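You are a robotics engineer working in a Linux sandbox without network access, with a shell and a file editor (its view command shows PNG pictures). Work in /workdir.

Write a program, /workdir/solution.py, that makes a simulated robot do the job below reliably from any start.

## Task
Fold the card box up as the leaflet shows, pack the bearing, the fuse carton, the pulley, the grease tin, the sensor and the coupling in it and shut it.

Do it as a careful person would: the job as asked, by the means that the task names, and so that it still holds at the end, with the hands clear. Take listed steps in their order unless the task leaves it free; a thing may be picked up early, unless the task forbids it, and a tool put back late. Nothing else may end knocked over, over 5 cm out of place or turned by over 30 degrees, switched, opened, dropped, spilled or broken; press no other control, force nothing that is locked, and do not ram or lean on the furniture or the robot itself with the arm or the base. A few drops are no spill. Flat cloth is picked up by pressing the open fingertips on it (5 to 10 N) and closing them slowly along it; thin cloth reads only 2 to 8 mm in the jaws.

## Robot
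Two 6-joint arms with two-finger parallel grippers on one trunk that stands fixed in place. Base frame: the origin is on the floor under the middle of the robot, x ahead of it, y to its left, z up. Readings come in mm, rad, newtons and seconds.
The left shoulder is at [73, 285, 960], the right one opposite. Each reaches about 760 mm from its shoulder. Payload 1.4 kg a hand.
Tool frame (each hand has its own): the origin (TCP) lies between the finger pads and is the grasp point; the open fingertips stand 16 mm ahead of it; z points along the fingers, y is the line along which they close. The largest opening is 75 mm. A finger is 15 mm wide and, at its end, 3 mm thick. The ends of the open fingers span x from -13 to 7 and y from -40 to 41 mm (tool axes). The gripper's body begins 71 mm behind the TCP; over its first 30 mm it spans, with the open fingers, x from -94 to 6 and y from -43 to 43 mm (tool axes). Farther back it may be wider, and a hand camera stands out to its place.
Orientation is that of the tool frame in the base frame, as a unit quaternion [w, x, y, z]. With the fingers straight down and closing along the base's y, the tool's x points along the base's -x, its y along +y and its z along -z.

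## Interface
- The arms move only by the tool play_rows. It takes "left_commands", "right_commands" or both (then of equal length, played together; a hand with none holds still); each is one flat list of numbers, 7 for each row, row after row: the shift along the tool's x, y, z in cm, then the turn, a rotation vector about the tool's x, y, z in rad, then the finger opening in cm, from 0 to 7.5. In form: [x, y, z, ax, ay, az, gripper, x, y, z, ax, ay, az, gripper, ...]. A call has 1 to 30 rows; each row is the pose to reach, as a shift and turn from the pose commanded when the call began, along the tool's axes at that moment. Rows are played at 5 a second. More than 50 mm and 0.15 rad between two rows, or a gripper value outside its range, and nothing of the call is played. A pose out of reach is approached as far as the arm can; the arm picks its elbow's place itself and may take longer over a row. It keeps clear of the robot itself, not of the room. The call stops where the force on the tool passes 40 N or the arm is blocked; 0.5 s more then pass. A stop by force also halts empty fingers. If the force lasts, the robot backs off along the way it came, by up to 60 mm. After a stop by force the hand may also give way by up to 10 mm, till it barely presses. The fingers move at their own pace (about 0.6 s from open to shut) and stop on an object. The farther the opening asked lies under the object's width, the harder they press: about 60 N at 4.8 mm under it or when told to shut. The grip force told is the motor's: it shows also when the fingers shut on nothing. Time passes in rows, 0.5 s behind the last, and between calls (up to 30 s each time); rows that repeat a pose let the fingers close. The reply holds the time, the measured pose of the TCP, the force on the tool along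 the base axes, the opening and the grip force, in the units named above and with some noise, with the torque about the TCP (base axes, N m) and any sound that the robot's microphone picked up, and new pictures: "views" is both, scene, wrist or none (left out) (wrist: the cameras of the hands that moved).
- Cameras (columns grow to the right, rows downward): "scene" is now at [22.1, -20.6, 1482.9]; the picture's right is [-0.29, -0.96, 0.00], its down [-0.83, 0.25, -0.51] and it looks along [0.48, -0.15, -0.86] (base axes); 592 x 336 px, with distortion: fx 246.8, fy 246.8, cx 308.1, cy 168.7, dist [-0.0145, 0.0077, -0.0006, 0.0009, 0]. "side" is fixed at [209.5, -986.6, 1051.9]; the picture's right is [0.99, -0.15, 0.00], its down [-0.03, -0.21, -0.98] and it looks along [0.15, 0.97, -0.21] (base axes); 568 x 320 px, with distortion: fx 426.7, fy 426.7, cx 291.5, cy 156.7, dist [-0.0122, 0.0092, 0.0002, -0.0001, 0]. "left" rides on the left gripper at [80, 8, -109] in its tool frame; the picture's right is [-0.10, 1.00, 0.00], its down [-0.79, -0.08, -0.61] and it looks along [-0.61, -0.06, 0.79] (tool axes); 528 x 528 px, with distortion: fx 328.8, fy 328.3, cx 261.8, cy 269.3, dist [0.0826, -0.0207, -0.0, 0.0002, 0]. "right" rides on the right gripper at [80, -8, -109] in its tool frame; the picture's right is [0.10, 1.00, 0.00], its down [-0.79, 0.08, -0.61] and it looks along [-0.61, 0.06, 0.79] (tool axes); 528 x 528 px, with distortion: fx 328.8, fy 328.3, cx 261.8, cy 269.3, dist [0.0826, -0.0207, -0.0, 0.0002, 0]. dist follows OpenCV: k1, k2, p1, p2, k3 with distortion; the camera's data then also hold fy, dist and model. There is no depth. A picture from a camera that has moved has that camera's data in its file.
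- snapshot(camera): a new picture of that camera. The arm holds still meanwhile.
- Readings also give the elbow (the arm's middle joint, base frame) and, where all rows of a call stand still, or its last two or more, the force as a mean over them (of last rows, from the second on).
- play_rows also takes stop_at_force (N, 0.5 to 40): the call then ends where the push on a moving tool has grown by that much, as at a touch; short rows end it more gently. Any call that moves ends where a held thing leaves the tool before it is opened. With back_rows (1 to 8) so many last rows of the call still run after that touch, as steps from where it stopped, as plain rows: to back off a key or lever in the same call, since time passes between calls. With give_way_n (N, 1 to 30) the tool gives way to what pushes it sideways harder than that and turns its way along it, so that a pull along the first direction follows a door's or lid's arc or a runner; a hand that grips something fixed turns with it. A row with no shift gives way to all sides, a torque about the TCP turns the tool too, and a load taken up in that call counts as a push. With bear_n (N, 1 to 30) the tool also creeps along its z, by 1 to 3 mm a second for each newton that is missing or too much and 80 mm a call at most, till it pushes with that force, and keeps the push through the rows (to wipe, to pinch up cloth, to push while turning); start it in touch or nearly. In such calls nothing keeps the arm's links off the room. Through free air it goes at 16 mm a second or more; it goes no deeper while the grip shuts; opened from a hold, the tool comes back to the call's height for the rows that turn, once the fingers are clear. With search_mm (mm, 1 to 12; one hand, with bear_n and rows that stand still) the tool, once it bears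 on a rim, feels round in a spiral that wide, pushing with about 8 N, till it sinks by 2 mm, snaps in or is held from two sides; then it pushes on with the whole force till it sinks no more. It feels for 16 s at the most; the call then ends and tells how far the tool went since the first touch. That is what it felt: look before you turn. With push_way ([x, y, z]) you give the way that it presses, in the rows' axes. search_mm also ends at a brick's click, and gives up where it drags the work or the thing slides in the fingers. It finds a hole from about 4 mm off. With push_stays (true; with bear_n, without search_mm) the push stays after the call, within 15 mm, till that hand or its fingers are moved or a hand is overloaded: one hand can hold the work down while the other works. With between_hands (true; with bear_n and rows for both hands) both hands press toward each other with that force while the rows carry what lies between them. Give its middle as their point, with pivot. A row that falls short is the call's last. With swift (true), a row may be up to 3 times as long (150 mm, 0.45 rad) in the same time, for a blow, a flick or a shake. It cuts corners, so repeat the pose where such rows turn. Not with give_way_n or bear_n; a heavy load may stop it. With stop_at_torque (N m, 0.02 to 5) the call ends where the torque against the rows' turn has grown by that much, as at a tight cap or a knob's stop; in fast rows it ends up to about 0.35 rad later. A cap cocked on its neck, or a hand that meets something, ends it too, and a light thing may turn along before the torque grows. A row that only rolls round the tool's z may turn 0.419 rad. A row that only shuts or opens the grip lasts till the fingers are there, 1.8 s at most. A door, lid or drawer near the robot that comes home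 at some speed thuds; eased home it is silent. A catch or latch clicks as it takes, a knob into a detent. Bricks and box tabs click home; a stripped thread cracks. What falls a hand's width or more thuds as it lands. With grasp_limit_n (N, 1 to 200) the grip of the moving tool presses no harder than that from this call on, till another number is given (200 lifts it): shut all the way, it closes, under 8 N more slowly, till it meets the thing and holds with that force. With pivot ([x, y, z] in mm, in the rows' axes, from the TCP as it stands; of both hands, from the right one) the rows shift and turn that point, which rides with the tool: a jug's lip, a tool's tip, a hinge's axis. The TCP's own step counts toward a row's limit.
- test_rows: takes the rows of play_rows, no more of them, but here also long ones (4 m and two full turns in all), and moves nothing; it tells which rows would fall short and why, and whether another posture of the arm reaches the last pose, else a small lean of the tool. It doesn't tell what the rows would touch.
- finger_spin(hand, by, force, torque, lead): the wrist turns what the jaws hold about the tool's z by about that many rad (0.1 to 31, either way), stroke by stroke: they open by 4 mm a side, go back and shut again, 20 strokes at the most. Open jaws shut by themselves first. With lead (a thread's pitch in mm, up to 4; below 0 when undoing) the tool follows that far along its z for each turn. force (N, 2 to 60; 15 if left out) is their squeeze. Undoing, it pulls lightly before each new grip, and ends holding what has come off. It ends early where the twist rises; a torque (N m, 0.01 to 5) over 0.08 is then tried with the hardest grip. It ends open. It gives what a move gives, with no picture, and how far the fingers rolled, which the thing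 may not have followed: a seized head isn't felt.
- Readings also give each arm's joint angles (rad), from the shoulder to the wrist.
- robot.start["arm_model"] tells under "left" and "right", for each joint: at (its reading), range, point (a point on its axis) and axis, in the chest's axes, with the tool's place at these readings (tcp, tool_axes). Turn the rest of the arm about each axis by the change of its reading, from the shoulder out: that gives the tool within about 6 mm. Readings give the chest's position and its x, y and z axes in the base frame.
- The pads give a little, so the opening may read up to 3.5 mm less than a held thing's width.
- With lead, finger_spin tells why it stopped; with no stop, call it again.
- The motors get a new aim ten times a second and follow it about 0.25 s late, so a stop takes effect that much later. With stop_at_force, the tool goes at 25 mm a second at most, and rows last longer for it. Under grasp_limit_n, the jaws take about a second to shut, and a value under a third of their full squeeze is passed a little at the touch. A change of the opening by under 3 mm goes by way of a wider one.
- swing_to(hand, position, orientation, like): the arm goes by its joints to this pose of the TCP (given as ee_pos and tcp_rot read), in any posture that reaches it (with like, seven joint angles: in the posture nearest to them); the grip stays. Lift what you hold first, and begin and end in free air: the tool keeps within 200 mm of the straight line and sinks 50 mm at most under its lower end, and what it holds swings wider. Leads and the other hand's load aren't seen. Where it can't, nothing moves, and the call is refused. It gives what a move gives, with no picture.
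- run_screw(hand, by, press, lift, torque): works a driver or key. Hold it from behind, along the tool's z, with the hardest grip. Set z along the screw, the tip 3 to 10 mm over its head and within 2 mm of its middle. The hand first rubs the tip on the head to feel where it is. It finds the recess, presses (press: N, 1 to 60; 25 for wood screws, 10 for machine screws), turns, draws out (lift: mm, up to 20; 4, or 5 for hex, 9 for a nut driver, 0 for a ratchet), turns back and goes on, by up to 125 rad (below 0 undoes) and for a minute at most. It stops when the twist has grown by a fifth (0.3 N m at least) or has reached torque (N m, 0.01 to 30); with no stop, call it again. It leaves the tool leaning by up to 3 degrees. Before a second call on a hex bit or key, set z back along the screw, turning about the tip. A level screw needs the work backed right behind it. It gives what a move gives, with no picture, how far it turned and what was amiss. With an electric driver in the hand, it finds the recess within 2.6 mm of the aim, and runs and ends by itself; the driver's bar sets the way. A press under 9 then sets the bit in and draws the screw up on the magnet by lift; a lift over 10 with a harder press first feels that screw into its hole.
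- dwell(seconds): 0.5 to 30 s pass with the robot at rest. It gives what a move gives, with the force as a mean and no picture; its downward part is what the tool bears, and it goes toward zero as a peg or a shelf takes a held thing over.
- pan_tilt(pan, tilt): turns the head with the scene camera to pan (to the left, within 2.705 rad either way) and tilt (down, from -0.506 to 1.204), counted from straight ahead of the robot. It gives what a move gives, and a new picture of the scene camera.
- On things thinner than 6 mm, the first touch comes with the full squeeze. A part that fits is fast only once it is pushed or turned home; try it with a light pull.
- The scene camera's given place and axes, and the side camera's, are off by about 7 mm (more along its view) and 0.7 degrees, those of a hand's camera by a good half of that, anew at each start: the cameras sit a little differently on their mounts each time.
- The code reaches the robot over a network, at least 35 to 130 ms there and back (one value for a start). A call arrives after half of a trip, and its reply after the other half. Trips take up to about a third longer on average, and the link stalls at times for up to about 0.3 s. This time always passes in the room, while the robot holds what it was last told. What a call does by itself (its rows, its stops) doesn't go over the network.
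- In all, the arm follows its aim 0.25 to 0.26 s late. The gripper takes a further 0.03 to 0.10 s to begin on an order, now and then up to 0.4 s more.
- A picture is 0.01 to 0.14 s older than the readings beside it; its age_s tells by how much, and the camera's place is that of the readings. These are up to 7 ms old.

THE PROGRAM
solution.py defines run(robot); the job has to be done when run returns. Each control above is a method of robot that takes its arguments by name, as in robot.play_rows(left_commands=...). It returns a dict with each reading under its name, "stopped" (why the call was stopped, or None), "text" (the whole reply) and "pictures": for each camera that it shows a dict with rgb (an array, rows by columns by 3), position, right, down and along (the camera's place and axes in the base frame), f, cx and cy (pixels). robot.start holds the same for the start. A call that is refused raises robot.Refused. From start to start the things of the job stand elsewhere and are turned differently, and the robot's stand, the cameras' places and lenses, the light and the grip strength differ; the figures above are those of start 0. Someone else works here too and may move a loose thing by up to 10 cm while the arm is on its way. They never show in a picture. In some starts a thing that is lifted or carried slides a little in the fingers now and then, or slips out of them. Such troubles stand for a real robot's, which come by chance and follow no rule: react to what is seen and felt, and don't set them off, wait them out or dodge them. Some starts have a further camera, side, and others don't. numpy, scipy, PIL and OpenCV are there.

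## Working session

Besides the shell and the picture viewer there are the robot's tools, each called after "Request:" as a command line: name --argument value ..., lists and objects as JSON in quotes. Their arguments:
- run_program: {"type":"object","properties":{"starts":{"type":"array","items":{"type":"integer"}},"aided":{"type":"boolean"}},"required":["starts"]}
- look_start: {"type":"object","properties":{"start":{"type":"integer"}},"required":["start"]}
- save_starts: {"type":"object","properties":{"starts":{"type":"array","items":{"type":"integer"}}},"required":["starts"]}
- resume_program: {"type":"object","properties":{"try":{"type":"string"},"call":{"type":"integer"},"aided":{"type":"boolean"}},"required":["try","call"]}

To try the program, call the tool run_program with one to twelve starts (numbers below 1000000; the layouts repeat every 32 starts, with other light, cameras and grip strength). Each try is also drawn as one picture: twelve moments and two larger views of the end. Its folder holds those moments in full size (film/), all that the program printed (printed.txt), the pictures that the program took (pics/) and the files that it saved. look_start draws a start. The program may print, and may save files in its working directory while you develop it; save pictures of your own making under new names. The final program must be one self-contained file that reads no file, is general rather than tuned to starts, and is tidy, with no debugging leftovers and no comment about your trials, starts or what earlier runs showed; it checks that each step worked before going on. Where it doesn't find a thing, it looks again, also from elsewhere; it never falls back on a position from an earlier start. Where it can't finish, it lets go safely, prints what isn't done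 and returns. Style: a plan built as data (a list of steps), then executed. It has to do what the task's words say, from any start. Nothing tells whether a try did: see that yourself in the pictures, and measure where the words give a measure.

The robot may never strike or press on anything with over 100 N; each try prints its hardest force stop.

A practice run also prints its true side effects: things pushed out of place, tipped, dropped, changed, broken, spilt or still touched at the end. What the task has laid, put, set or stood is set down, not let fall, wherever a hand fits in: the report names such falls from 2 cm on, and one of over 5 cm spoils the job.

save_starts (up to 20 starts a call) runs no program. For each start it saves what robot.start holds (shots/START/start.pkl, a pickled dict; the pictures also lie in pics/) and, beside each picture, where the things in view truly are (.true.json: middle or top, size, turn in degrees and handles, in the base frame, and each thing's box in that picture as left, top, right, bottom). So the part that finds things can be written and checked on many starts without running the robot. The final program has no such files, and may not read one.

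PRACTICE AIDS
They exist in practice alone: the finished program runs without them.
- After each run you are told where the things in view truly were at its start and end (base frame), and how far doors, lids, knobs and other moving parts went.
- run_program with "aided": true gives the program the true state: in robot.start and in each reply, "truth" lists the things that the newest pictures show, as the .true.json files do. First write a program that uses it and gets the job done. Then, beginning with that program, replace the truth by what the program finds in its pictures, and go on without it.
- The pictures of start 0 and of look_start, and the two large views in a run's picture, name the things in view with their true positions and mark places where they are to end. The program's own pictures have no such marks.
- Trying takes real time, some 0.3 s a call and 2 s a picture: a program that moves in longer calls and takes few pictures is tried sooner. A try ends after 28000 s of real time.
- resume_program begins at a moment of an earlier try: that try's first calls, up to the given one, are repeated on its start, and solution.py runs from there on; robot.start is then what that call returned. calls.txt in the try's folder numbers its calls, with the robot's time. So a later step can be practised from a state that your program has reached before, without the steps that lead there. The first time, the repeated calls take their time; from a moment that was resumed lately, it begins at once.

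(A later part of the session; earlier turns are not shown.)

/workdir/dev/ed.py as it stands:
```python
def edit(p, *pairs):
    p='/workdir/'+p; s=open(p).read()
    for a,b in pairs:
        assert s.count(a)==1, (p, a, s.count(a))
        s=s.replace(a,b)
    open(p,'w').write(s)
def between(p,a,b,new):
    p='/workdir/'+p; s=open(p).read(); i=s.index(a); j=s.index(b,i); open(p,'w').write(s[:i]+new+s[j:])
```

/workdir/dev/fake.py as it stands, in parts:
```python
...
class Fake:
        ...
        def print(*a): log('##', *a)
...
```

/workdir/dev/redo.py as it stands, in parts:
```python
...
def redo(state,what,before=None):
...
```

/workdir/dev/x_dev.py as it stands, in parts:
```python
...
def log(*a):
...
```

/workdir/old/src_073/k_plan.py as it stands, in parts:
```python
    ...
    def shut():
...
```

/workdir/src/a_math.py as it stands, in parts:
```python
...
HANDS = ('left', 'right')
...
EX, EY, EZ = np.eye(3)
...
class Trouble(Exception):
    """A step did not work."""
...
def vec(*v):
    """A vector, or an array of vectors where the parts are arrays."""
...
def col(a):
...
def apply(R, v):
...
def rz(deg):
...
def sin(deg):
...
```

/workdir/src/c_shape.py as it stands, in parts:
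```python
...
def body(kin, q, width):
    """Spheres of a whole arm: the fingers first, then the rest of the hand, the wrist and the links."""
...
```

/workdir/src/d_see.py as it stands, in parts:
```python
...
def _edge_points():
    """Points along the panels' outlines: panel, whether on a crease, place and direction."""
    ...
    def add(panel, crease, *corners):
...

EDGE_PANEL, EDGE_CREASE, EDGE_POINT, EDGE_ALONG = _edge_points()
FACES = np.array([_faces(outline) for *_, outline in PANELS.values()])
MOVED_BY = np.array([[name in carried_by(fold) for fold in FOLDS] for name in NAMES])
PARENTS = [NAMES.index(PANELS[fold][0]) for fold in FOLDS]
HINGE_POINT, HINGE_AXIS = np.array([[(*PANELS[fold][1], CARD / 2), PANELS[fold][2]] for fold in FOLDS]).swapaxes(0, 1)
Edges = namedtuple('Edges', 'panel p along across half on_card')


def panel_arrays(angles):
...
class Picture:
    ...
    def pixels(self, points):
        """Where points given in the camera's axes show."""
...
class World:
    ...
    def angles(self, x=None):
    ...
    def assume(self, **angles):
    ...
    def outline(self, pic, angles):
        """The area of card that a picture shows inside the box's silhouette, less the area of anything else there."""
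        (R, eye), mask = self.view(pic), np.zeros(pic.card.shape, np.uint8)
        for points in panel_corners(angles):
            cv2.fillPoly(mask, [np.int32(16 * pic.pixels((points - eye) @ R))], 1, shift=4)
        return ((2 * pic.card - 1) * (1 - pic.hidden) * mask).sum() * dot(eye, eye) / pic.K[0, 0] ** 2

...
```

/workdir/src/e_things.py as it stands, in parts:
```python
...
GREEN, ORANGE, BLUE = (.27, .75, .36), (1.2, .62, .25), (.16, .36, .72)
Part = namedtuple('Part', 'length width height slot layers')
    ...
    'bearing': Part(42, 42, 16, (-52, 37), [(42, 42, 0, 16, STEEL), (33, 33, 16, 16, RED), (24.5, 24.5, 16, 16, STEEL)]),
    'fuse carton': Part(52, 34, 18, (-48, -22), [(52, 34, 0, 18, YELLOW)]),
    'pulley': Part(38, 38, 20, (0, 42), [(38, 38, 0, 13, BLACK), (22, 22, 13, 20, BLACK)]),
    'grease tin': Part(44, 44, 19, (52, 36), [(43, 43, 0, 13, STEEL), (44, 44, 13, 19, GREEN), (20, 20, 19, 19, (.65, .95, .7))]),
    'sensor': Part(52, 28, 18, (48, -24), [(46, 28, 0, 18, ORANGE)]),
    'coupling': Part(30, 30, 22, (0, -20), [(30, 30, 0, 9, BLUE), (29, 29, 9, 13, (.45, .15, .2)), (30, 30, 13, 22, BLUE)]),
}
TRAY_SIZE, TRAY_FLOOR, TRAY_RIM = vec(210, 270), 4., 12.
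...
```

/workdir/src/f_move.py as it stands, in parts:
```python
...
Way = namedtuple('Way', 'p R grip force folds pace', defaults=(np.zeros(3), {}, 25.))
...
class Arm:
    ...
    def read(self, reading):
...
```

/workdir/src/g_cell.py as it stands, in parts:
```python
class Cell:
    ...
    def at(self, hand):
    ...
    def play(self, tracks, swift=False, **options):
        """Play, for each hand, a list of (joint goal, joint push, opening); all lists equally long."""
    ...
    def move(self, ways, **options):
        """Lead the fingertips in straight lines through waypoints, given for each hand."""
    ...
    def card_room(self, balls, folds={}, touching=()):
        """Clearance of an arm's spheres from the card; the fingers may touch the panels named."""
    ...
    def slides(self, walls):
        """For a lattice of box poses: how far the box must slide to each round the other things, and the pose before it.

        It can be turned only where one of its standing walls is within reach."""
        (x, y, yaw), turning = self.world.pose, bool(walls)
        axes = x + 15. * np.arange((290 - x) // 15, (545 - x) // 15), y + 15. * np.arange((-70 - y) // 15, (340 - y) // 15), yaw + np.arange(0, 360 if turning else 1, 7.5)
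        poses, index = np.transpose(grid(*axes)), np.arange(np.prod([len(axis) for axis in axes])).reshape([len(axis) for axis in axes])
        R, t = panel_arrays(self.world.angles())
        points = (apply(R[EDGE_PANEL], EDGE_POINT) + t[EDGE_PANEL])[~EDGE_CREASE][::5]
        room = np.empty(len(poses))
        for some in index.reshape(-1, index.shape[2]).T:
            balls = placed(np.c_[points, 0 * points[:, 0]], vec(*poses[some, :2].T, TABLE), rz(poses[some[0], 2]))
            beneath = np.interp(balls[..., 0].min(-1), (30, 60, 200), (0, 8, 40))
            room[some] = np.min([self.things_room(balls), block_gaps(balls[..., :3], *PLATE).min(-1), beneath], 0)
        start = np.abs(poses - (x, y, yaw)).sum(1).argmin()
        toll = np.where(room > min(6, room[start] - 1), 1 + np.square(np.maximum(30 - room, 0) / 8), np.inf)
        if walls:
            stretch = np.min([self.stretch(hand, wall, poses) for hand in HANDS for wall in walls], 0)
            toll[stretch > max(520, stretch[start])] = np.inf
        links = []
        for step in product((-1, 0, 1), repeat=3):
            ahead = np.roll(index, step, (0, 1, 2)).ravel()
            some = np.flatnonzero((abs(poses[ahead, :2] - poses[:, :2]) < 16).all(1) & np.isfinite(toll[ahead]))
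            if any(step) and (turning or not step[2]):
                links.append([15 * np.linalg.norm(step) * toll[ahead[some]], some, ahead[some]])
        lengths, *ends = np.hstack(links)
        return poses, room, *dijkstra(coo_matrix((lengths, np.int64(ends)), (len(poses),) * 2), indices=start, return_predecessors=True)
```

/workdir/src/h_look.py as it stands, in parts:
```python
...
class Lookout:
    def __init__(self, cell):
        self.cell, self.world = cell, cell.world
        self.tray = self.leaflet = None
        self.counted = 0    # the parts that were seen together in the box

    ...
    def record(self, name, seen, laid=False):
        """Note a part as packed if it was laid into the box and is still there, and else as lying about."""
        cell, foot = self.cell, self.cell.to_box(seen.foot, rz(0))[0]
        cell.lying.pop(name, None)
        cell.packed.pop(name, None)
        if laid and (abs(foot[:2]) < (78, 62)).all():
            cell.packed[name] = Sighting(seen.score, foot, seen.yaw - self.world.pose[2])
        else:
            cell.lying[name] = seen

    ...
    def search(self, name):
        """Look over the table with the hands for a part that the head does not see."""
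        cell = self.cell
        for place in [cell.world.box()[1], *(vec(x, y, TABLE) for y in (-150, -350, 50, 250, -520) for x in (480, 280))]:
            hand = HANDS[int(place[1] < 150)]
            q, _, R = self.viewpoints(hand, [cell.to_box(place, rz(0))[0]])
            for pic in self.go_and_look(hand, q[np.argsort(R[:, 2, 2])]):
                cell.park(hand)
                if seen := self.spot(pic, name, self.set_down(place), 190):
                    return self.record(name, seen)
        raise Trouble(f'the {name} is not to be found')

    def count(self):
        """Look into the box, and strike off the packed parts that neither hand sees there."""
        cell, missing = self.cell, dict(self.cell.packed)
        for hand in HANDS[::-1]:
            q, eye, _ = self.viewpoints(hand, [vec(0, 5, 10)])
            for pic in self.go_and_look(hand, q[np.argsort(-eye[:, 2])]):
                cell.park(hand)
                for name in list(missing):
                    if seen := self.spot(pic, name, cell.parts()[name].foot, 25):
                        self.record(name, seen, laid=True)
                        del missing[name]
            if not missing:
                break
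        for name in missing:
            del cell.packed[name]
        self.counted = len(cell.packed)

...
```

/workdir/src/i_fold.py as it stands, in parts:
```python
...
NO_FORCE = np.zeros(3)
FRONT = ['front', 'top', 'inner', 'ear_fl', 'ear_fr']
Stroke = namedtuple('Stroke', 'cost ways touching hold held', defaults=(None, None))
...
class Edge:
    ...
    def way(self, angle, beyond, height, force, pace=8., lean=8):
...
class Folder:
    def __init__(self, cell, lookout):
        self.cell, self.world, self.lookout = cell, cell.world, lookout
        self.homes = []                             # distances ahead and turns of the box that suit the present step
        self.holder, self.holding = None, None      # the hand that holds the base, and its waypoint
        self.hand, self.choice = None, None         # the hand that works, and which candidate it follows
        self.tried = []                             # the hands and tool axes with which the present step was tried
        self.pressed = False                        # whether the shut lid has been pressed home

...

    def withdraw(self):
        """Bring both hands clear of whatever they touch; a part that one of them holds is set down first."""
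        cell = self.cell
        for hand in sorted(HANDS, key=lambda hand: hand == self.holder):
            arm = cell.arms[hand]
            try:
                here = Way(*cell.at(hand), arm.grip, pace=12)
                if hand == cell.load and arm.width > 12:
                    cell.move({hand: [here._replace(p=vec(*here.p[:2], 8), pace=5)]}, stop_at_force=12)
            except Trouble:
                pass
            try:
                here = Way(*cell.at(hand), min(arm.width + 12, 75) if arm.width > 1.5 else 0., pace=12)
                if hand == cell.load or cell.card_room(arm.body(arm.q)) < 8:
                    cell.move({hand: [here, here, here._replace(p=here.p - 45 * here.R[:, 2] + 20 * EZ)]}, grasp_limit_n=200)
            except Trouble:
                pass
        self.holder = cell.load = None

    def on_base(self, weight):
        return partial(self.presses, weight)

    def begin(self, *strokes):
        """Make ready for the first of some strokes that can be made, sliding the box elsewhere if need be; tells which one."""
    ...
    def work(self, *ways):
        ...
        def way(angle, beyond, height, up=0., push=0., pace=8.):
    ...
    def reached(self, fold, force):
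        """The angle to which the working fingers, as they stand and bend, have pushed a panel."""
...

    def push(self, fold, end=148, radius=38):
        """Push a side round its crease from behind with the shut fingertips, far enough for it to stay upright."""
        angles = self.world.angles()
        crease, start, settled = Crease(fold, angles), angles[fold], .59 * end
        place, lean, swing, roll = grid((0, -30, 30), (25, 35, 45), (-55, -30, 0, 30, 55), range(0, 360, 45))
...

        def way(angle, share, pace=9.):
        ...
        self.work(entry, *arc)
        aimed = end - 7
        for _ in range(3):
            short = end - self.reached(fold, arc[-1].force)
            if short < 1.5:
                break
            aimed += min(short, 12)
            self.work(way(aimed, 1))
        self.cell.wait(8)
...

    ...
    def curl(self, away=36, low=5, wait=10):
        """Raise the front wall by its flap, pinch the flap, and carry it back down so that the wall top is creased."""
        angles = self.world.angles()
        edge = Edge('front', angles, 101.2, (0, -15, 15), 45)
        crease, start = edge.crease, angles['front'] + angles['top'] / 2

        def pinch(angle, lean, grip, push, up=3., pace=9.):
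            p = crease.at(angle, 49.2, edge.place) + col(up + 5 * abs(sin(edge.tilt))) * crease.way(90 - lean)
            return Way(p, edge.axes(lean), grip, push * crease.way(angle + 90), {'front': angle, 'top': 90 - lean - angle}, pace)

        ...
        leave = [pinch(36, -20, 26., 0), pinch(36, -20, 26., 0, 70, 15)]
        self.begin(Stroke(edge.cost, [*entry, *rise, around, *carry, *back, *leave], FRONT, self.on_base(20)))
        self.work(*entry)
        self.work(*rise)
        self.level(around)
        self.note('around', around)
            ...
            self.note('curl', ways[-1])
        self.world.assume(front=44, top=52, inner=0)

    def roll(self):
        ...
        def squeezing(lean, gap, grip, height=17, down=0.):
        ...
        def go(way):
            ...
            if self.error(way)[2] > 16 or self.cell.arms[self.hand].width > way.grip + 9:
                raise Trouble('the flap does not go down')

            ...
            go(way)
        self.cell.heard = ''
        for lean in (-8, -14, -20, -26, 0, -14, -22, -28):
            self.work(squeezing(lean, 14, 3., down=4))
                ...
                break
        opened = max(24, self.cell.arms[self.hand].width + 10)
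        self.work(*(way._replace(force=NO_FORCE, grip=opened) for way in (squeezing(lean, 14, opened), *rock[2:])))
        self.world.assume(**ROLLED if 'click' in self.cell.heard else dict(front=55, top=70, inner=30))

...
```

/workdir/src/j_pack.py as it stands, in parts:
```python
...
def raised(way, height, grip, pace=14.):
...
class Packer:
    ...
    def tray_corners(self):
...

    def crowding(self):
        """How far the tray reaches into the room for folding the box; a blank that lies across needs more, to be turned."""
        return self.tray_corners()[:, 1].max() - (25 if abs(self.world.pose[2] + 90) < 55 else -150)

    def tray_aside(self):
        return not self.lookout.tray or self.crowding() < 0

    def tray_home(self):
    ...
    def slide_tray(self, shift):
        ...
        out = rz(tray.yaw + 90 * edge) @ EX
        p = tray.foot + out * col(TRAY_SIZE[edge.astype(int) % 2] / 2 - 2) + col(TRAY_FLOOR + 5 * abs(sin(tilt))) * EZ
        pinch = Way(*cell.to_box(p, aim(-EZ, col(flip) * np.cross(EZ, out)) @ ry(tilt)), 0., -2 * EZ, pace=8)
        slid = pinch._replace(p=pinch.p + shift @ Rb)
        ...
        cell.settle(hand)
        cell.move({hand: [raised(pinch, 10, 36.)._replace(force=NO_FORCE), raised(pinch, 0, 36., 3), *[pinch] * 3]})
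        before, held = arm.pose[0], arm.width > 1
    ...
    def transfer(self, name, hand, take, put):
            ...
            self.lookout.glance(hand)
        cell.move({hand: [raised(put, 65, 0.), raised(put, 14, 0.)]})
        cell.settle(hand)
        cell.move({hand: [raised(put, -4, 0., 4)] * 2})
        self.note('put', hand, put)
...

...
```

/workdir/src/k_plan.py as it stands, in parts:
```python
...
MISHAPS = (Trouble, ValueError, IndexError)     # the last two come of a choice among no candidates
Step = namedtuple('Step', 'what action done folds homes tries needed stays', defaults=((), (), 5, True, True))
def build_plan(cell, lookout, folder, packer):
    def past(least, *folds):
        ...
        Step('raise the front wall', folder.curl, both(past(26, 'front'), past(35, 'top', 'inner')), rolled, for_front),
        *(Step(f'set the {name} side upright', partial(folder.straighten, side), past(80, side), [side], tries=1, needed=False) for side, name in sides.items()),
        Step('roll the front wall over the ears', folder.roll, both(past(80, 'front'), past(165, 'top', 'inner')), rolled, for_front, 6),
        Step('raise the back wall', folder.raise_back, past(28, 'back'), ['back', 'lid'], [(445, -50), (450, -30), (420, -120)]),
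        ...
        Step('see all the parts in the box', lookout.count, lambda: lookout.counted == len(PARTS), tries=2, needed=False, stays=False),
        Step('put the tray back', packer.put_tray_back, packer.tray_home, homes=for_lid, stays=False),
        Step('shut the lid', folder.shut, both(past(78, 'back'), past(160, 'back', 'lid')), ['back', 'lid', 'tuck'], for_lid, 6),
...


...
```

```bash
cd /workdir; cat > /tmp/e1.py <<'E'
from ed import *
edit('src/d_see.py',
 ("[np.int32(16 * pic.pixels((points - eye) @ R))]", "[np.int32(16 * np.clip(np.nan_to_num(pic.pixels((points - eye) @ R)), -9999, 9999))]"),
 ("EDGE_PANEL, EDGE_CREASE, EDGE_POINT, EDGE_ALONG = _edge_points()\n", '''EDGE_PANEL, EDGE_CREASE, EDGE_POINT, EDGE_ALONG = _edge_points()


def free_edges(angles):
    """Points along the cut edges of the card."""
    R, t = panel_arrays(angles)
    return (apply(R[EDGE_PANEL], EDGE_POINT) + t[EDGE_PANEL])[~EDGE_CREASE]
'''))
edit('src/g_cell.py',
 ('''        R, t = panel_arrays(self.world.angles())
        points = (apply(R[EDGE_PANEL], EDGE_POINT) + t[EDGE_PANEL])[~EDGE_CREASE][::5]
        room = np.empty(len(poses))
''', '''        points, room = free_edges(self.world.angles())[::5], np.empty(len(poses))
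'''))
edit('src/e_things.py',
 ("Part(52, 34, 18, (-48, -22)", "Part(52, 34, 18, (-53, -22)"),
 ("Part(52, 28, 18, (48, -24), [(46, 28, 0, 18, ORANGE)]),", "Part(62, 28, 18, (48, -25), [(46, 28, 0, 18, ORANGE)]),     # with room for its nose at either end"),
 ("Part(30, 30, 22, (0, -20)", "Part(30, 30, 22, (-5, -14)"))
edit('src/h_look.py',
 ("        self.counted = 0 ", "        self.laid = set()   # the parts that have been laid into the box\n        self.counted = 0 "),
 ('''        if laid and (abs(foot[:2]) < (78, 62)).all():
''', '''        if (laid or name in self.laid) and (abs(foot[:2]) < (78, 62)).all():
            self.laid.add(name)
'''),
 ("self.record(name, seen, laid=True)\n                        del", "self.record(name, seen)\n                        del"))
between('src/j_pack.py', "    def crowding(self):", "    def tray_aside(self):", '''    def crowding(self):
        """How far the tray reaches into the room for folding. A blank needs more if it must be turned, or slid in from the left."""
        _, y, yaw = self.world.pose
        slid = (free_edges({}) @ rz(yaw).T)[:, 1].min() + 160 if y > 215 else np.inf
        return self.tray_corners()[:, 1].max() - min(25 if abs(yaw + 90) < 55 else -150, slid)

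''')
edit('src/j_pack.py',
 ("col(TRAY_FLOOR + 5 * abs(sin(tilt))) * EZ", "col(TRAY_FLOOR + 1.5 + 5 * abs(sin(tilt))) * EZ"),
 ("0., -2 * EZ, pace=8)", "0., -EZ, pace=8)"),
 ("raised(pinch, 0, 36., 3), *[pinch] * 3]})", "*(raised(pinch, 0, grip, 3) for grip in (36., 24., 16., 10., 6., 0., 0., 0.))]})"),
 ("[raised(put, 65, 0.), raised(put, 14, 0.)]", "[raised(put, 65, 0.), raised(put, 26, 0.)]"),
 ("cell.move({hand: [raised(put, -4, 0., 4)] * 2})", "cell.move({hand: [raised(put, 12, 0., 7), *[raised(put, -4, 0., 4)] * 2]})"))
between('src/i_fold.py', "    def withdraw(self):", "    def on_base(self, weight):", '''    def withdraw(self):
        """Open both hands and bring them clear of whatever they touch; a part that one of them holds is set down first."""
        cell = self.cell
        for hand in sorted(HANDS, key=lambda hand: hand == self.holder):
            arm, (p, R) = cell.arms[hand], cell.at(hand)
            if hand == cell.load and arm.width > 12:
                with suppress(Trouble):
                    cell.move({hand: [Way(vec(*p[:2], 8), R, arm.grip, pace=5)]}, stop_at_force=12)
            grip = max(arm.grip, min(arm.width + 16, 75) * (arm.width > 1.2))
            for _ in range(3):
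                if grip > arm.width + 4 or arm.push.any():
                    with suppress(Trouble):
                        cell.play({hand: [(arm.q, np.zeros(6), grip)] * 4}, grasp_limit_n=200)
            p, R = cell.at(hand)
            if p[2] < 40 or cell.card_room(arm.body(arm.q)) < 8:
                for out in (20 * EZ - 45 * R[:, 2], -30 * R[:, 2], 35 * EZ, -15 * R[:, 2]):
                    with suppress(Trouble):
                        cell.move({hand: [Way(p + out, R, grip, pace=12)]}, grasp_limit_n=200)
                        break
        self.holder = cell.load = None

''')
edit('src/i_fold.py',
 ("def push(self, fold, end=148, radius=38):", "def push(self, fold, end=150, radius=38):"),
 ('''        aimed = end - 7
        for _ in range(3):
            short = end - self.reached(fold, arc[-1].force)
            if short < 1.5:
                break
            aimed += min(short, 12)
''', '''        aimed = end - 7
        for _ in range(7):
            short = end - self.reached(fold, arc[-1].force)
            if short < 1.5 or aimed > end + 40:
                break
            aimed += np.clip(.7 * short, 3, 9)
'''),
 ("        self.pressed = False  ", "        self.buckled = 0                            # signs that the front flap gives at its inner crease, not at its outer one\n        self.pressed = False  "),
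 ('''so that the wall top is creased."""''', '''so that the wall top is creased.

        A flap that has been bent over already is pinched as it stands."""'''),
 ("{'front': angle, 'top': 90 - lean - angle}, pace)", "{'front': angle, 'top': 90 - lean - angle, 'inner': 0}, pace)"),
 ('''        self.begin(Stroke(edge.cost, [*entry, *rise, around, *carry, *back, *leave], FRONT, self.on_base(20)))
        self.work(*entry)
        self.work(*rise)
''', '''        if self.buckled:
            rise, carry = [], carry[2:]
            *entry, around, grasp = (pinch(angles['front'], -24, grip, 0, up) for grip, up in ((64., 65), (64., 20), (40., 2), (0., 2)))
        self.begin(Stroke(edge.cost, [*entry, *rise, around, *carry, *back, *leave], FRONT, self.on_base(20)))
        self.work(*entry, *rise)
'''),
 ("        self.world.assume(front=44, top=52, inner=0)\n", "        self.world.assume(front=44, top=52, inner=25 if self.buckled else 0)\n        self.buckled = 0\n"),
 ("                raise Trouble('the flap does not go down')", "                self.buckled += 1\n                raise Trouble('the flap does not go down')"),
 ('''        opened = max(24, self.cell.arms[self.hand].width + 10)
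        self.work(*(way._replace(force=NO_FORCE, grip=opened) for way in (squeezing(lean, 14, opened), *rock[2:])))
''', '''        self.buckled = 0 if 'click' in self.cell.heard else 2
        opened = max(24, self.cell.arms[self.hand].width + 10)
        self.work(*(way._replace(force=NO_FORCE, grip=opened) for way in (squeezing(lean, 14, opened), *rock[2:])))
'''),
 ("for lean in (-8, -14, -20, -26, 0, -14, -22, -28):", "for lean in (-8, -14, -20, -26, 0, -14, -22):"))
edit('src/k_plan.py',
 ("        Step('roll the front wall over the ears'", "        Step('crease the wall top anew', folder.curl, lambda: folder.buckled < 2 or bool(cell.world.locked), rolled, for_front, 3, needed=False, stays=False),\n        Step('roll the front wall over the ears'"),
 ("rolled, for_front, 6)", "rolled, for_front, 7)"),
 ("past(80, side), [side], tries=1", "past(82.5, side), [side], tries=1"),
 ("homes=for_lid, stays=False)", "homes=for_lid, needed=False, stays=False)"))
E
PYTHONPATH=dev python3 /tmp/e1.py && cat dev/full.sh dev/dry.sh dev/ds.py dev/fake.py
```

```text
#!/bin/bash
printf '\n\ndef run(robot):\n    job(robot%s)\n' "$1" | /workdir/dev/mk.sh
#!/bin/bash
# dry runs of several layouts, one after the other
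export OMP_NUM_THREADS=1 OPENBLAS_NUM_THREADS=1
for s in "$@"; do echo "$s: $(timeout 900 python3 -u /workdir/dev/fake.py $s 2>&1 | tail -3 | tr '\n' ' ')"; done
import re,sys
for s in sys.argv[1:]:
    L=open(f'/tmp/dry{s}/log.txt' if s.isdigit() else s).read().split('== ')[1:]; out=[]
    for b in L:
        name=b.split('\n')[0].replace('the ','')[:18]; st=re.findall(r'station (\[[^]]*\])(\S+)',b); m=re.findall(r'## [^:]*: (.*)',b)
        if any('slid to' in x for x in m): out.append('>'); continue
        out.append(name+' '+(st[0][0] if st and out and out[-1]=='>' else '')+(st[0][1] if st else '')+''.join(' #'+x for x in m)+';')
    print(s,':',' '.join(out))
"""Dry run on a robot that follows its commands; the looks are replaced by the truth of a layout."""
import sys, os, re, pickle, runpy, json, glob, numpy as np, time
os.environ['DRY'] = '1'; S = sys.argv[1]; os.makedirs(f'/tmp/dry{S}', exist_ok=True); os.chdir(f'/tmp/dry{S}'); open('log.txt', 'w')
exec(compile(open('/workdir/solution.py').read(), 'solution.py', 'exec'))
st = pickle.load(open(f'/workdir/shots/{S}/start.pkl', 'rb'))
T = {t['name']: t for f in glob.glob(f'/workdir/shots/{S}/pics/*.true.json') for t in json.load(open(f))['things']}
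class Fake:
    start = st; t = 0; Refused = KeyboardInterrupt
    def reply(self):
        c = Fake.cell; r = dict(time_s=round(self.t, 1), text='time_s', stopped=None, pictures=st['pictures'], truth=[])
        for h, a in c.arms.items():
            q = np.zeros(7); q[a.kin.JOINTS] = a.goal
            r.update({h + '_joint angles': q, h + '_ee_pos': a.kin.forward(a.goal)[0], h + '_grip_width': max(a.grip, 30 * Fake.part, 2), h + '_wrist_force': np.zeros(3), h + '_grasp_force': 0})
        return r
    part = 0
    def play_rows(self, **kw):
        Fake.part = {30: 1, 200: 0}.get(kw.get('grasp_limit_n'), Fake.part)
        rows = [np.reshape(v, (-1, 7)) for k, v in kw.items() if k.endswith('commands')]; self.t += .2 * len(rows[0]) + .65; return self.reply()
    def dwell(self, seconds): self.t += seconds; return self.reply()
    def __getattr__(self, n): return lambda **kw: self.reply()
call = Dev.call
def spy(self, n, **kw): Fake.cell = self; self.heard = 'click'; return call(self, n, **kw)
Dev.call = spy
def bearings(self):
    c = self.cell; c.park(*HANDS); b = T['card box']; self.world.pose = (*b['centre'][:2], b['yaw'])
    c.lying = {n: Sighting(1, vec(*T[n]['centre'][:2], 744), T[n]['yaw']) for n in PARTS if n in T}
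    G = {n: vec(a, b, 0) for n, (a, b) in zip(PARTS, [(-45, -80), (45, -80), (-45, 0), (45, 0), (-45, 80), (45, 80)])}
    if len(c.lying) < 2: raise Trouble('layout unknown')
    P = np.array([s.foot for s in c.lying.values()]); Q = np.array([G[n] for n in c.lying])
    yaw = min(np.arange(0, 360, 1.), key=lambda a: np.var(P - Q @ rz(a).T, 0).sum()); mid = (P - Q @ rz(yaw).T).mean(0)
    c.lying = {n: c.lying.get(n, Sighting(1, mid + rz(yaw) @ G[n], yaw)) for n in PARTS}
    self.tray = Sighting(1, vec(*mid[:2], TABLE), yaw); c.blocks['tray'] = prism(self.tray.foot + rim(*TRAY_SIZE) @ rz(yaw).T, 2, 752, yaw)
    L = {0:(665,530,-74),4:(635,580,-95),5:(690,540,-94),7:(540,580,-88),9:(525,529,-87),11:(645,520,-95),13:(640,625,-109),17:(710,665,-75),18:(514,505,-105),20:(650,540,-71),21:(645,535,-105),26:(640,490,-102)}.get(int(S), (645, 556, -90))
    c.blocks['leaflet'] = leaflet_block(Sighting(1, vec(*L[:2], TABLE), L[2]))
Lookout.get_bearings = bearings
World.fit = lambda self, pic: (100, 1.); World.match_lid = World.scan = World.fit_fingers = lambda *a: None; World.misfits = lambda *a: []
Lookout.picture = lambda self, camera: self.cell.call('snapshot', camera=camera) and None; DevLookout.picture = Lookout.picture
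Lookout.take_stock = lambda self, s: self.cell.blocks.update(tray=prism(self.tray.foot + rim(*TRAY_SIZE) @ rz(self.tray.yaw).T, 2, 752, self.tray.yaw)); Lookout.count = lambda self: setattr(self, "counted", 6); Lookout.sight = lambda self, hand, name, last: last
if len(sys.argv) > 2:
    def run(robot):
        c, l, f, p, plan = make(robot); l.get_bearings(); c.world.assume(**ROLLED, ear_br=80, ear_bl=80, back=27, lid=9, wing_r=95, wing_l=95, tuck=68); c.world.locked = list(ROLLED)
        c.world.pose = 420, int(sys.argv[2]), 12
        global print
        say = print
        def print(*a): log('##', *a)
        try: execute(plan[[s.what for s in plan].index('pack the bearing'):], c, l, f); say('DONE', c.time)
        except Trouble as e: say('FAILED', e)
        print = say
t = time.time(); run(Fake()); print('cpu', time.time() - t)
```

```bash
cd /workdir; cat > /tmp/e2.py <<'E'
from ed import *
between('src/k_plan.py', "        print('The box is folded, packed and shut.')", "        with suppress(*MISHAPS):", '''    except MISHAPS as trouble:
        print(f'Stopped: {trouble}.')
''')
open('src/k_plan.py','a').write('''    undone = [step.what for step in todo if not step.done()]
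    print('Not done: ' + ', '.join(undone) if undone else 'The box is folded, packed and shut.')
''')
E
PYTHONPATH=dev python3 /tmp/e2.py; tail -22 src/k_plan.py; grep -h "^calibrated" runs/07[57]_start4[02]/log.txt | sed 's/.*Sighting/S/'; ls shots | tr '\n' ' '
python3 - <<'E'
import glob,re
L={}
for f in sorted(glob.glob('/workdir/runs/07*/log.txt')):
    l=open(f).readline()
    m=re.findall(r'foot=array\(\[\s*([-\d.]+),\s*([-\d.]+),[^)]*\), yaw=(?:np.float64\()?([-\d.]+)',l)
    if len(m)==2: L[int(f.split('start')[1].split('/')[0])%32]=tuple(round(float(v)) for v in m[1])
print(L)
s=open('/workdir/dev/fake.py').read()
s=s.replace("26:(640,490,-102)}","26:(640,490,-102), **"+repr(L)+"}")
open('/workdir/dev/fake.py','w').write(s)
E
dev/full.sh; (dev/dry.sh 8 > /tmp/d8.txt &  dev/dry.sh 10 > /tmp/d10.txt; wait); cat /tmp/d8.txt /tmp/d10.txt; python3 dev/ds.py 8 10
```

```text
                folder.tried = folder.tried[:-1]
            tries[step.what] += .3 if isinstance(trouble, (Slid, Moved)) else 1
            folder.withdraw()
        patiently(partial(lookout.survey, step.folds), folder)


def run(robot):
    cell = Cell(robot)
    lookout = Lookout(cell)
    folder = Folder(cell, lookout)
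    todo = build_plan(cell, lookout, folder, Packer(cell, lookout, folder))
    try:
        for look in (lookout.get_bearings, lookout.calibrate, lookout.survey):
            patiently(look, folder)
        execute(todo, cell, lookout, folder)
    except MISHAPS as trouble:
        print(f'Stopped: {trouble}.')
        with suppress(*MISHAPS):
            folder.withdraw()
            cell.park(*HANDS)
    undone = [step.what for step in todo if not step.done()]
    print('Not done: ' + ', '.join(undone) if undone else 'The box is folded, packed and shut.')
S(score=np.float64(0.8476904293919296), foot=array([675., 660., 740.]), yaw=np.float64(-85.0))
S(score=np.float64(0.8206396203355064), foot=array([705., 690., 740.]), yaw=np.float64(-101.25))
0 1 10 11 12 13 14 15 16 17 18 19 2 20 21 22 23 24 25 26 27 28 29 3 30 31 4 5 6 7 8 9 {2: (590, 600, -106), 3: (745, 620, -72), 6: (645, 600, -85), 19: (575, 640, -81), 23: (510, 545, -90), 17: (720, 680, -76), 18: (510, 505, -105)}
8: DONE 601 1377.8 cpu 154.4949071407318 
10: DONE 578 1345.9 cpu 122.84164381027222 
8 : draw tray aside ; > lift right side [371 140 -108]2.8; raise right side 0.8; lift left side 2.5; raise left side 1.1; fold back right ea 1.3; > fold front right e [401 95 -93]1.7; fold front left ea 3.0; fold back left ear 2.8; > crease front wall [446 95 -78]0.3; raise front wall 3.1; > roll front wall ov [431 110 -108]2.4; raise back wall 0.4; > bend right wing [491 95 162]0.6; bend left wing 0.9; > bend tuck [416 95 12]1.2; > pack bearing [386 95 -33]3.0; pack fuse carton 3.0; pack pulley 3.0; > pack grease tin [386 50 -11]2.8; pack sensor 1.8; pack coupling 1.4; see all parts in b ; > put tray back [416 95 19]0.0; shut lid 1.4; press lid home 0.2;
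10 : draw tray aside ; > lift right side [346 119 -120]2.3; raise right side 1.6; lift left side 2.4; raise left side 1.1; fold back right ea 1.6; > fold front right e [421 89 -90]1.8; fold front left ea 2.8; fold back left ear 2.5; crease front wall 0.4; raise front wall 3.0; > roll front wall ov [436 104 -112]2.3; raise back wall 0.3; > bend right wing [496 134 165]0.5; bend left wing 1.5; > bend tuck [436 89 15]1.8; > pack bearing [391 89 -38]3.0; pack fuse carton 3.0; pack pulley 3.0; pack grease tin 4.0; pack sensor 1.3; pack coupling 1.3; see all parts in b ; > put tray back [436 104 15]0.0; shut lid 1.5; press lid home 0.3;
```

```bash
cd /workdir; cat > /tmp/r1.py <<'E'
exec(open('/workdir/dev/redo.py').read())
VERB=True
def before(c,l,f,p): f.buckled=2
for st in ('077_start46/state_450.pkl','077_start46/state_549.pkl'):
    c,l,f,p=redo(st,'crease the wall top anew',before)
    f.withdraw()
E
python3 /tmp/r1.py | grep -v settle | cut -c1-200
```

```text
== crease the wall top anew
  station [439 45 -81]2.6 1 3.0s
> 450 right p [15 -83 99] z [-62 -32 -72] x [79 -25 -56] hold [-54 0 4] [14 15 -98] [4 -99 -15] -20
  458 around at [15 -109 42] err [0 0 0] felt [0 0 0] w 40.0 hold [1 0 0] 
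  459 grasp at [15 -109 42] err [0 0 0] felt [0 0 0] w 2.0 hold [1 0 0] 
  460 curl at [17 -107 42] err [2 2 0] felt [0 -4 -4] w 2.0 hold [2 -2 0] 
  461 curl at [16 -117 26] err [1 2 1] felt [0 -3 -6] w 2.0 hold [2 -2 0] 
  462 curl at [15 -122 11] err [0 0 1] felt [0 -1 -8] w 2.0 hold [1 0 0] 
  464 curl at [15 -113 37] err [0 0 0] felt [0 0 0] w 2.0 hold [1 0 0] 
  465 curl at [15 -91 99] err [0 0 0] felt [0 0 0] w 26.0 hold [1 0 0] 
== crease the wall top anew
  station [458 92 -95]2.7 [443 62 -80]2.6 [458 92 -95]2.7 [458 122 -102]3.0 [443 167 -110]3.3 5 10.8s
> 549 left p [-15 -81 101] z [62 -32 -72] x [-79 -25 -56] hold [54 0 4] [-31 -5 -95] [74 -64 -21] -20
  557 around at [-15 -107 43] err [0 0 0] felt [0 0 0] w 40.0 hold [-1 0 0] 
  558 grasp at [-15 -107 43] err [0 0 0] felt [0 0 0] w 2.0 hold [-1 0 0] 
  559 curl at [-16 -107 42] err [-1 1 0] felt [0 -4 -4] w 2.0 hold [-2 -3 0] 
  560 curl at [-16 -118 26] err [-1 1 1] felt [0 -3 -6] w 2.0 hold [-2 -2 0] 
  561 curl at [-15 -122 11] err [0 0 1] felt [0 -1 -8] w 2.0 hold [-1 -1 0] 
  563 curl at [-15 -113 37] err [0 0 0] felt [0 0 0] w 2.0 hold [-1 0 0] 
  564 curl at [-15 -91 99] err [0 0 0] felt [0 0 0] w 26.0 hold [-1 0 0] 
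```

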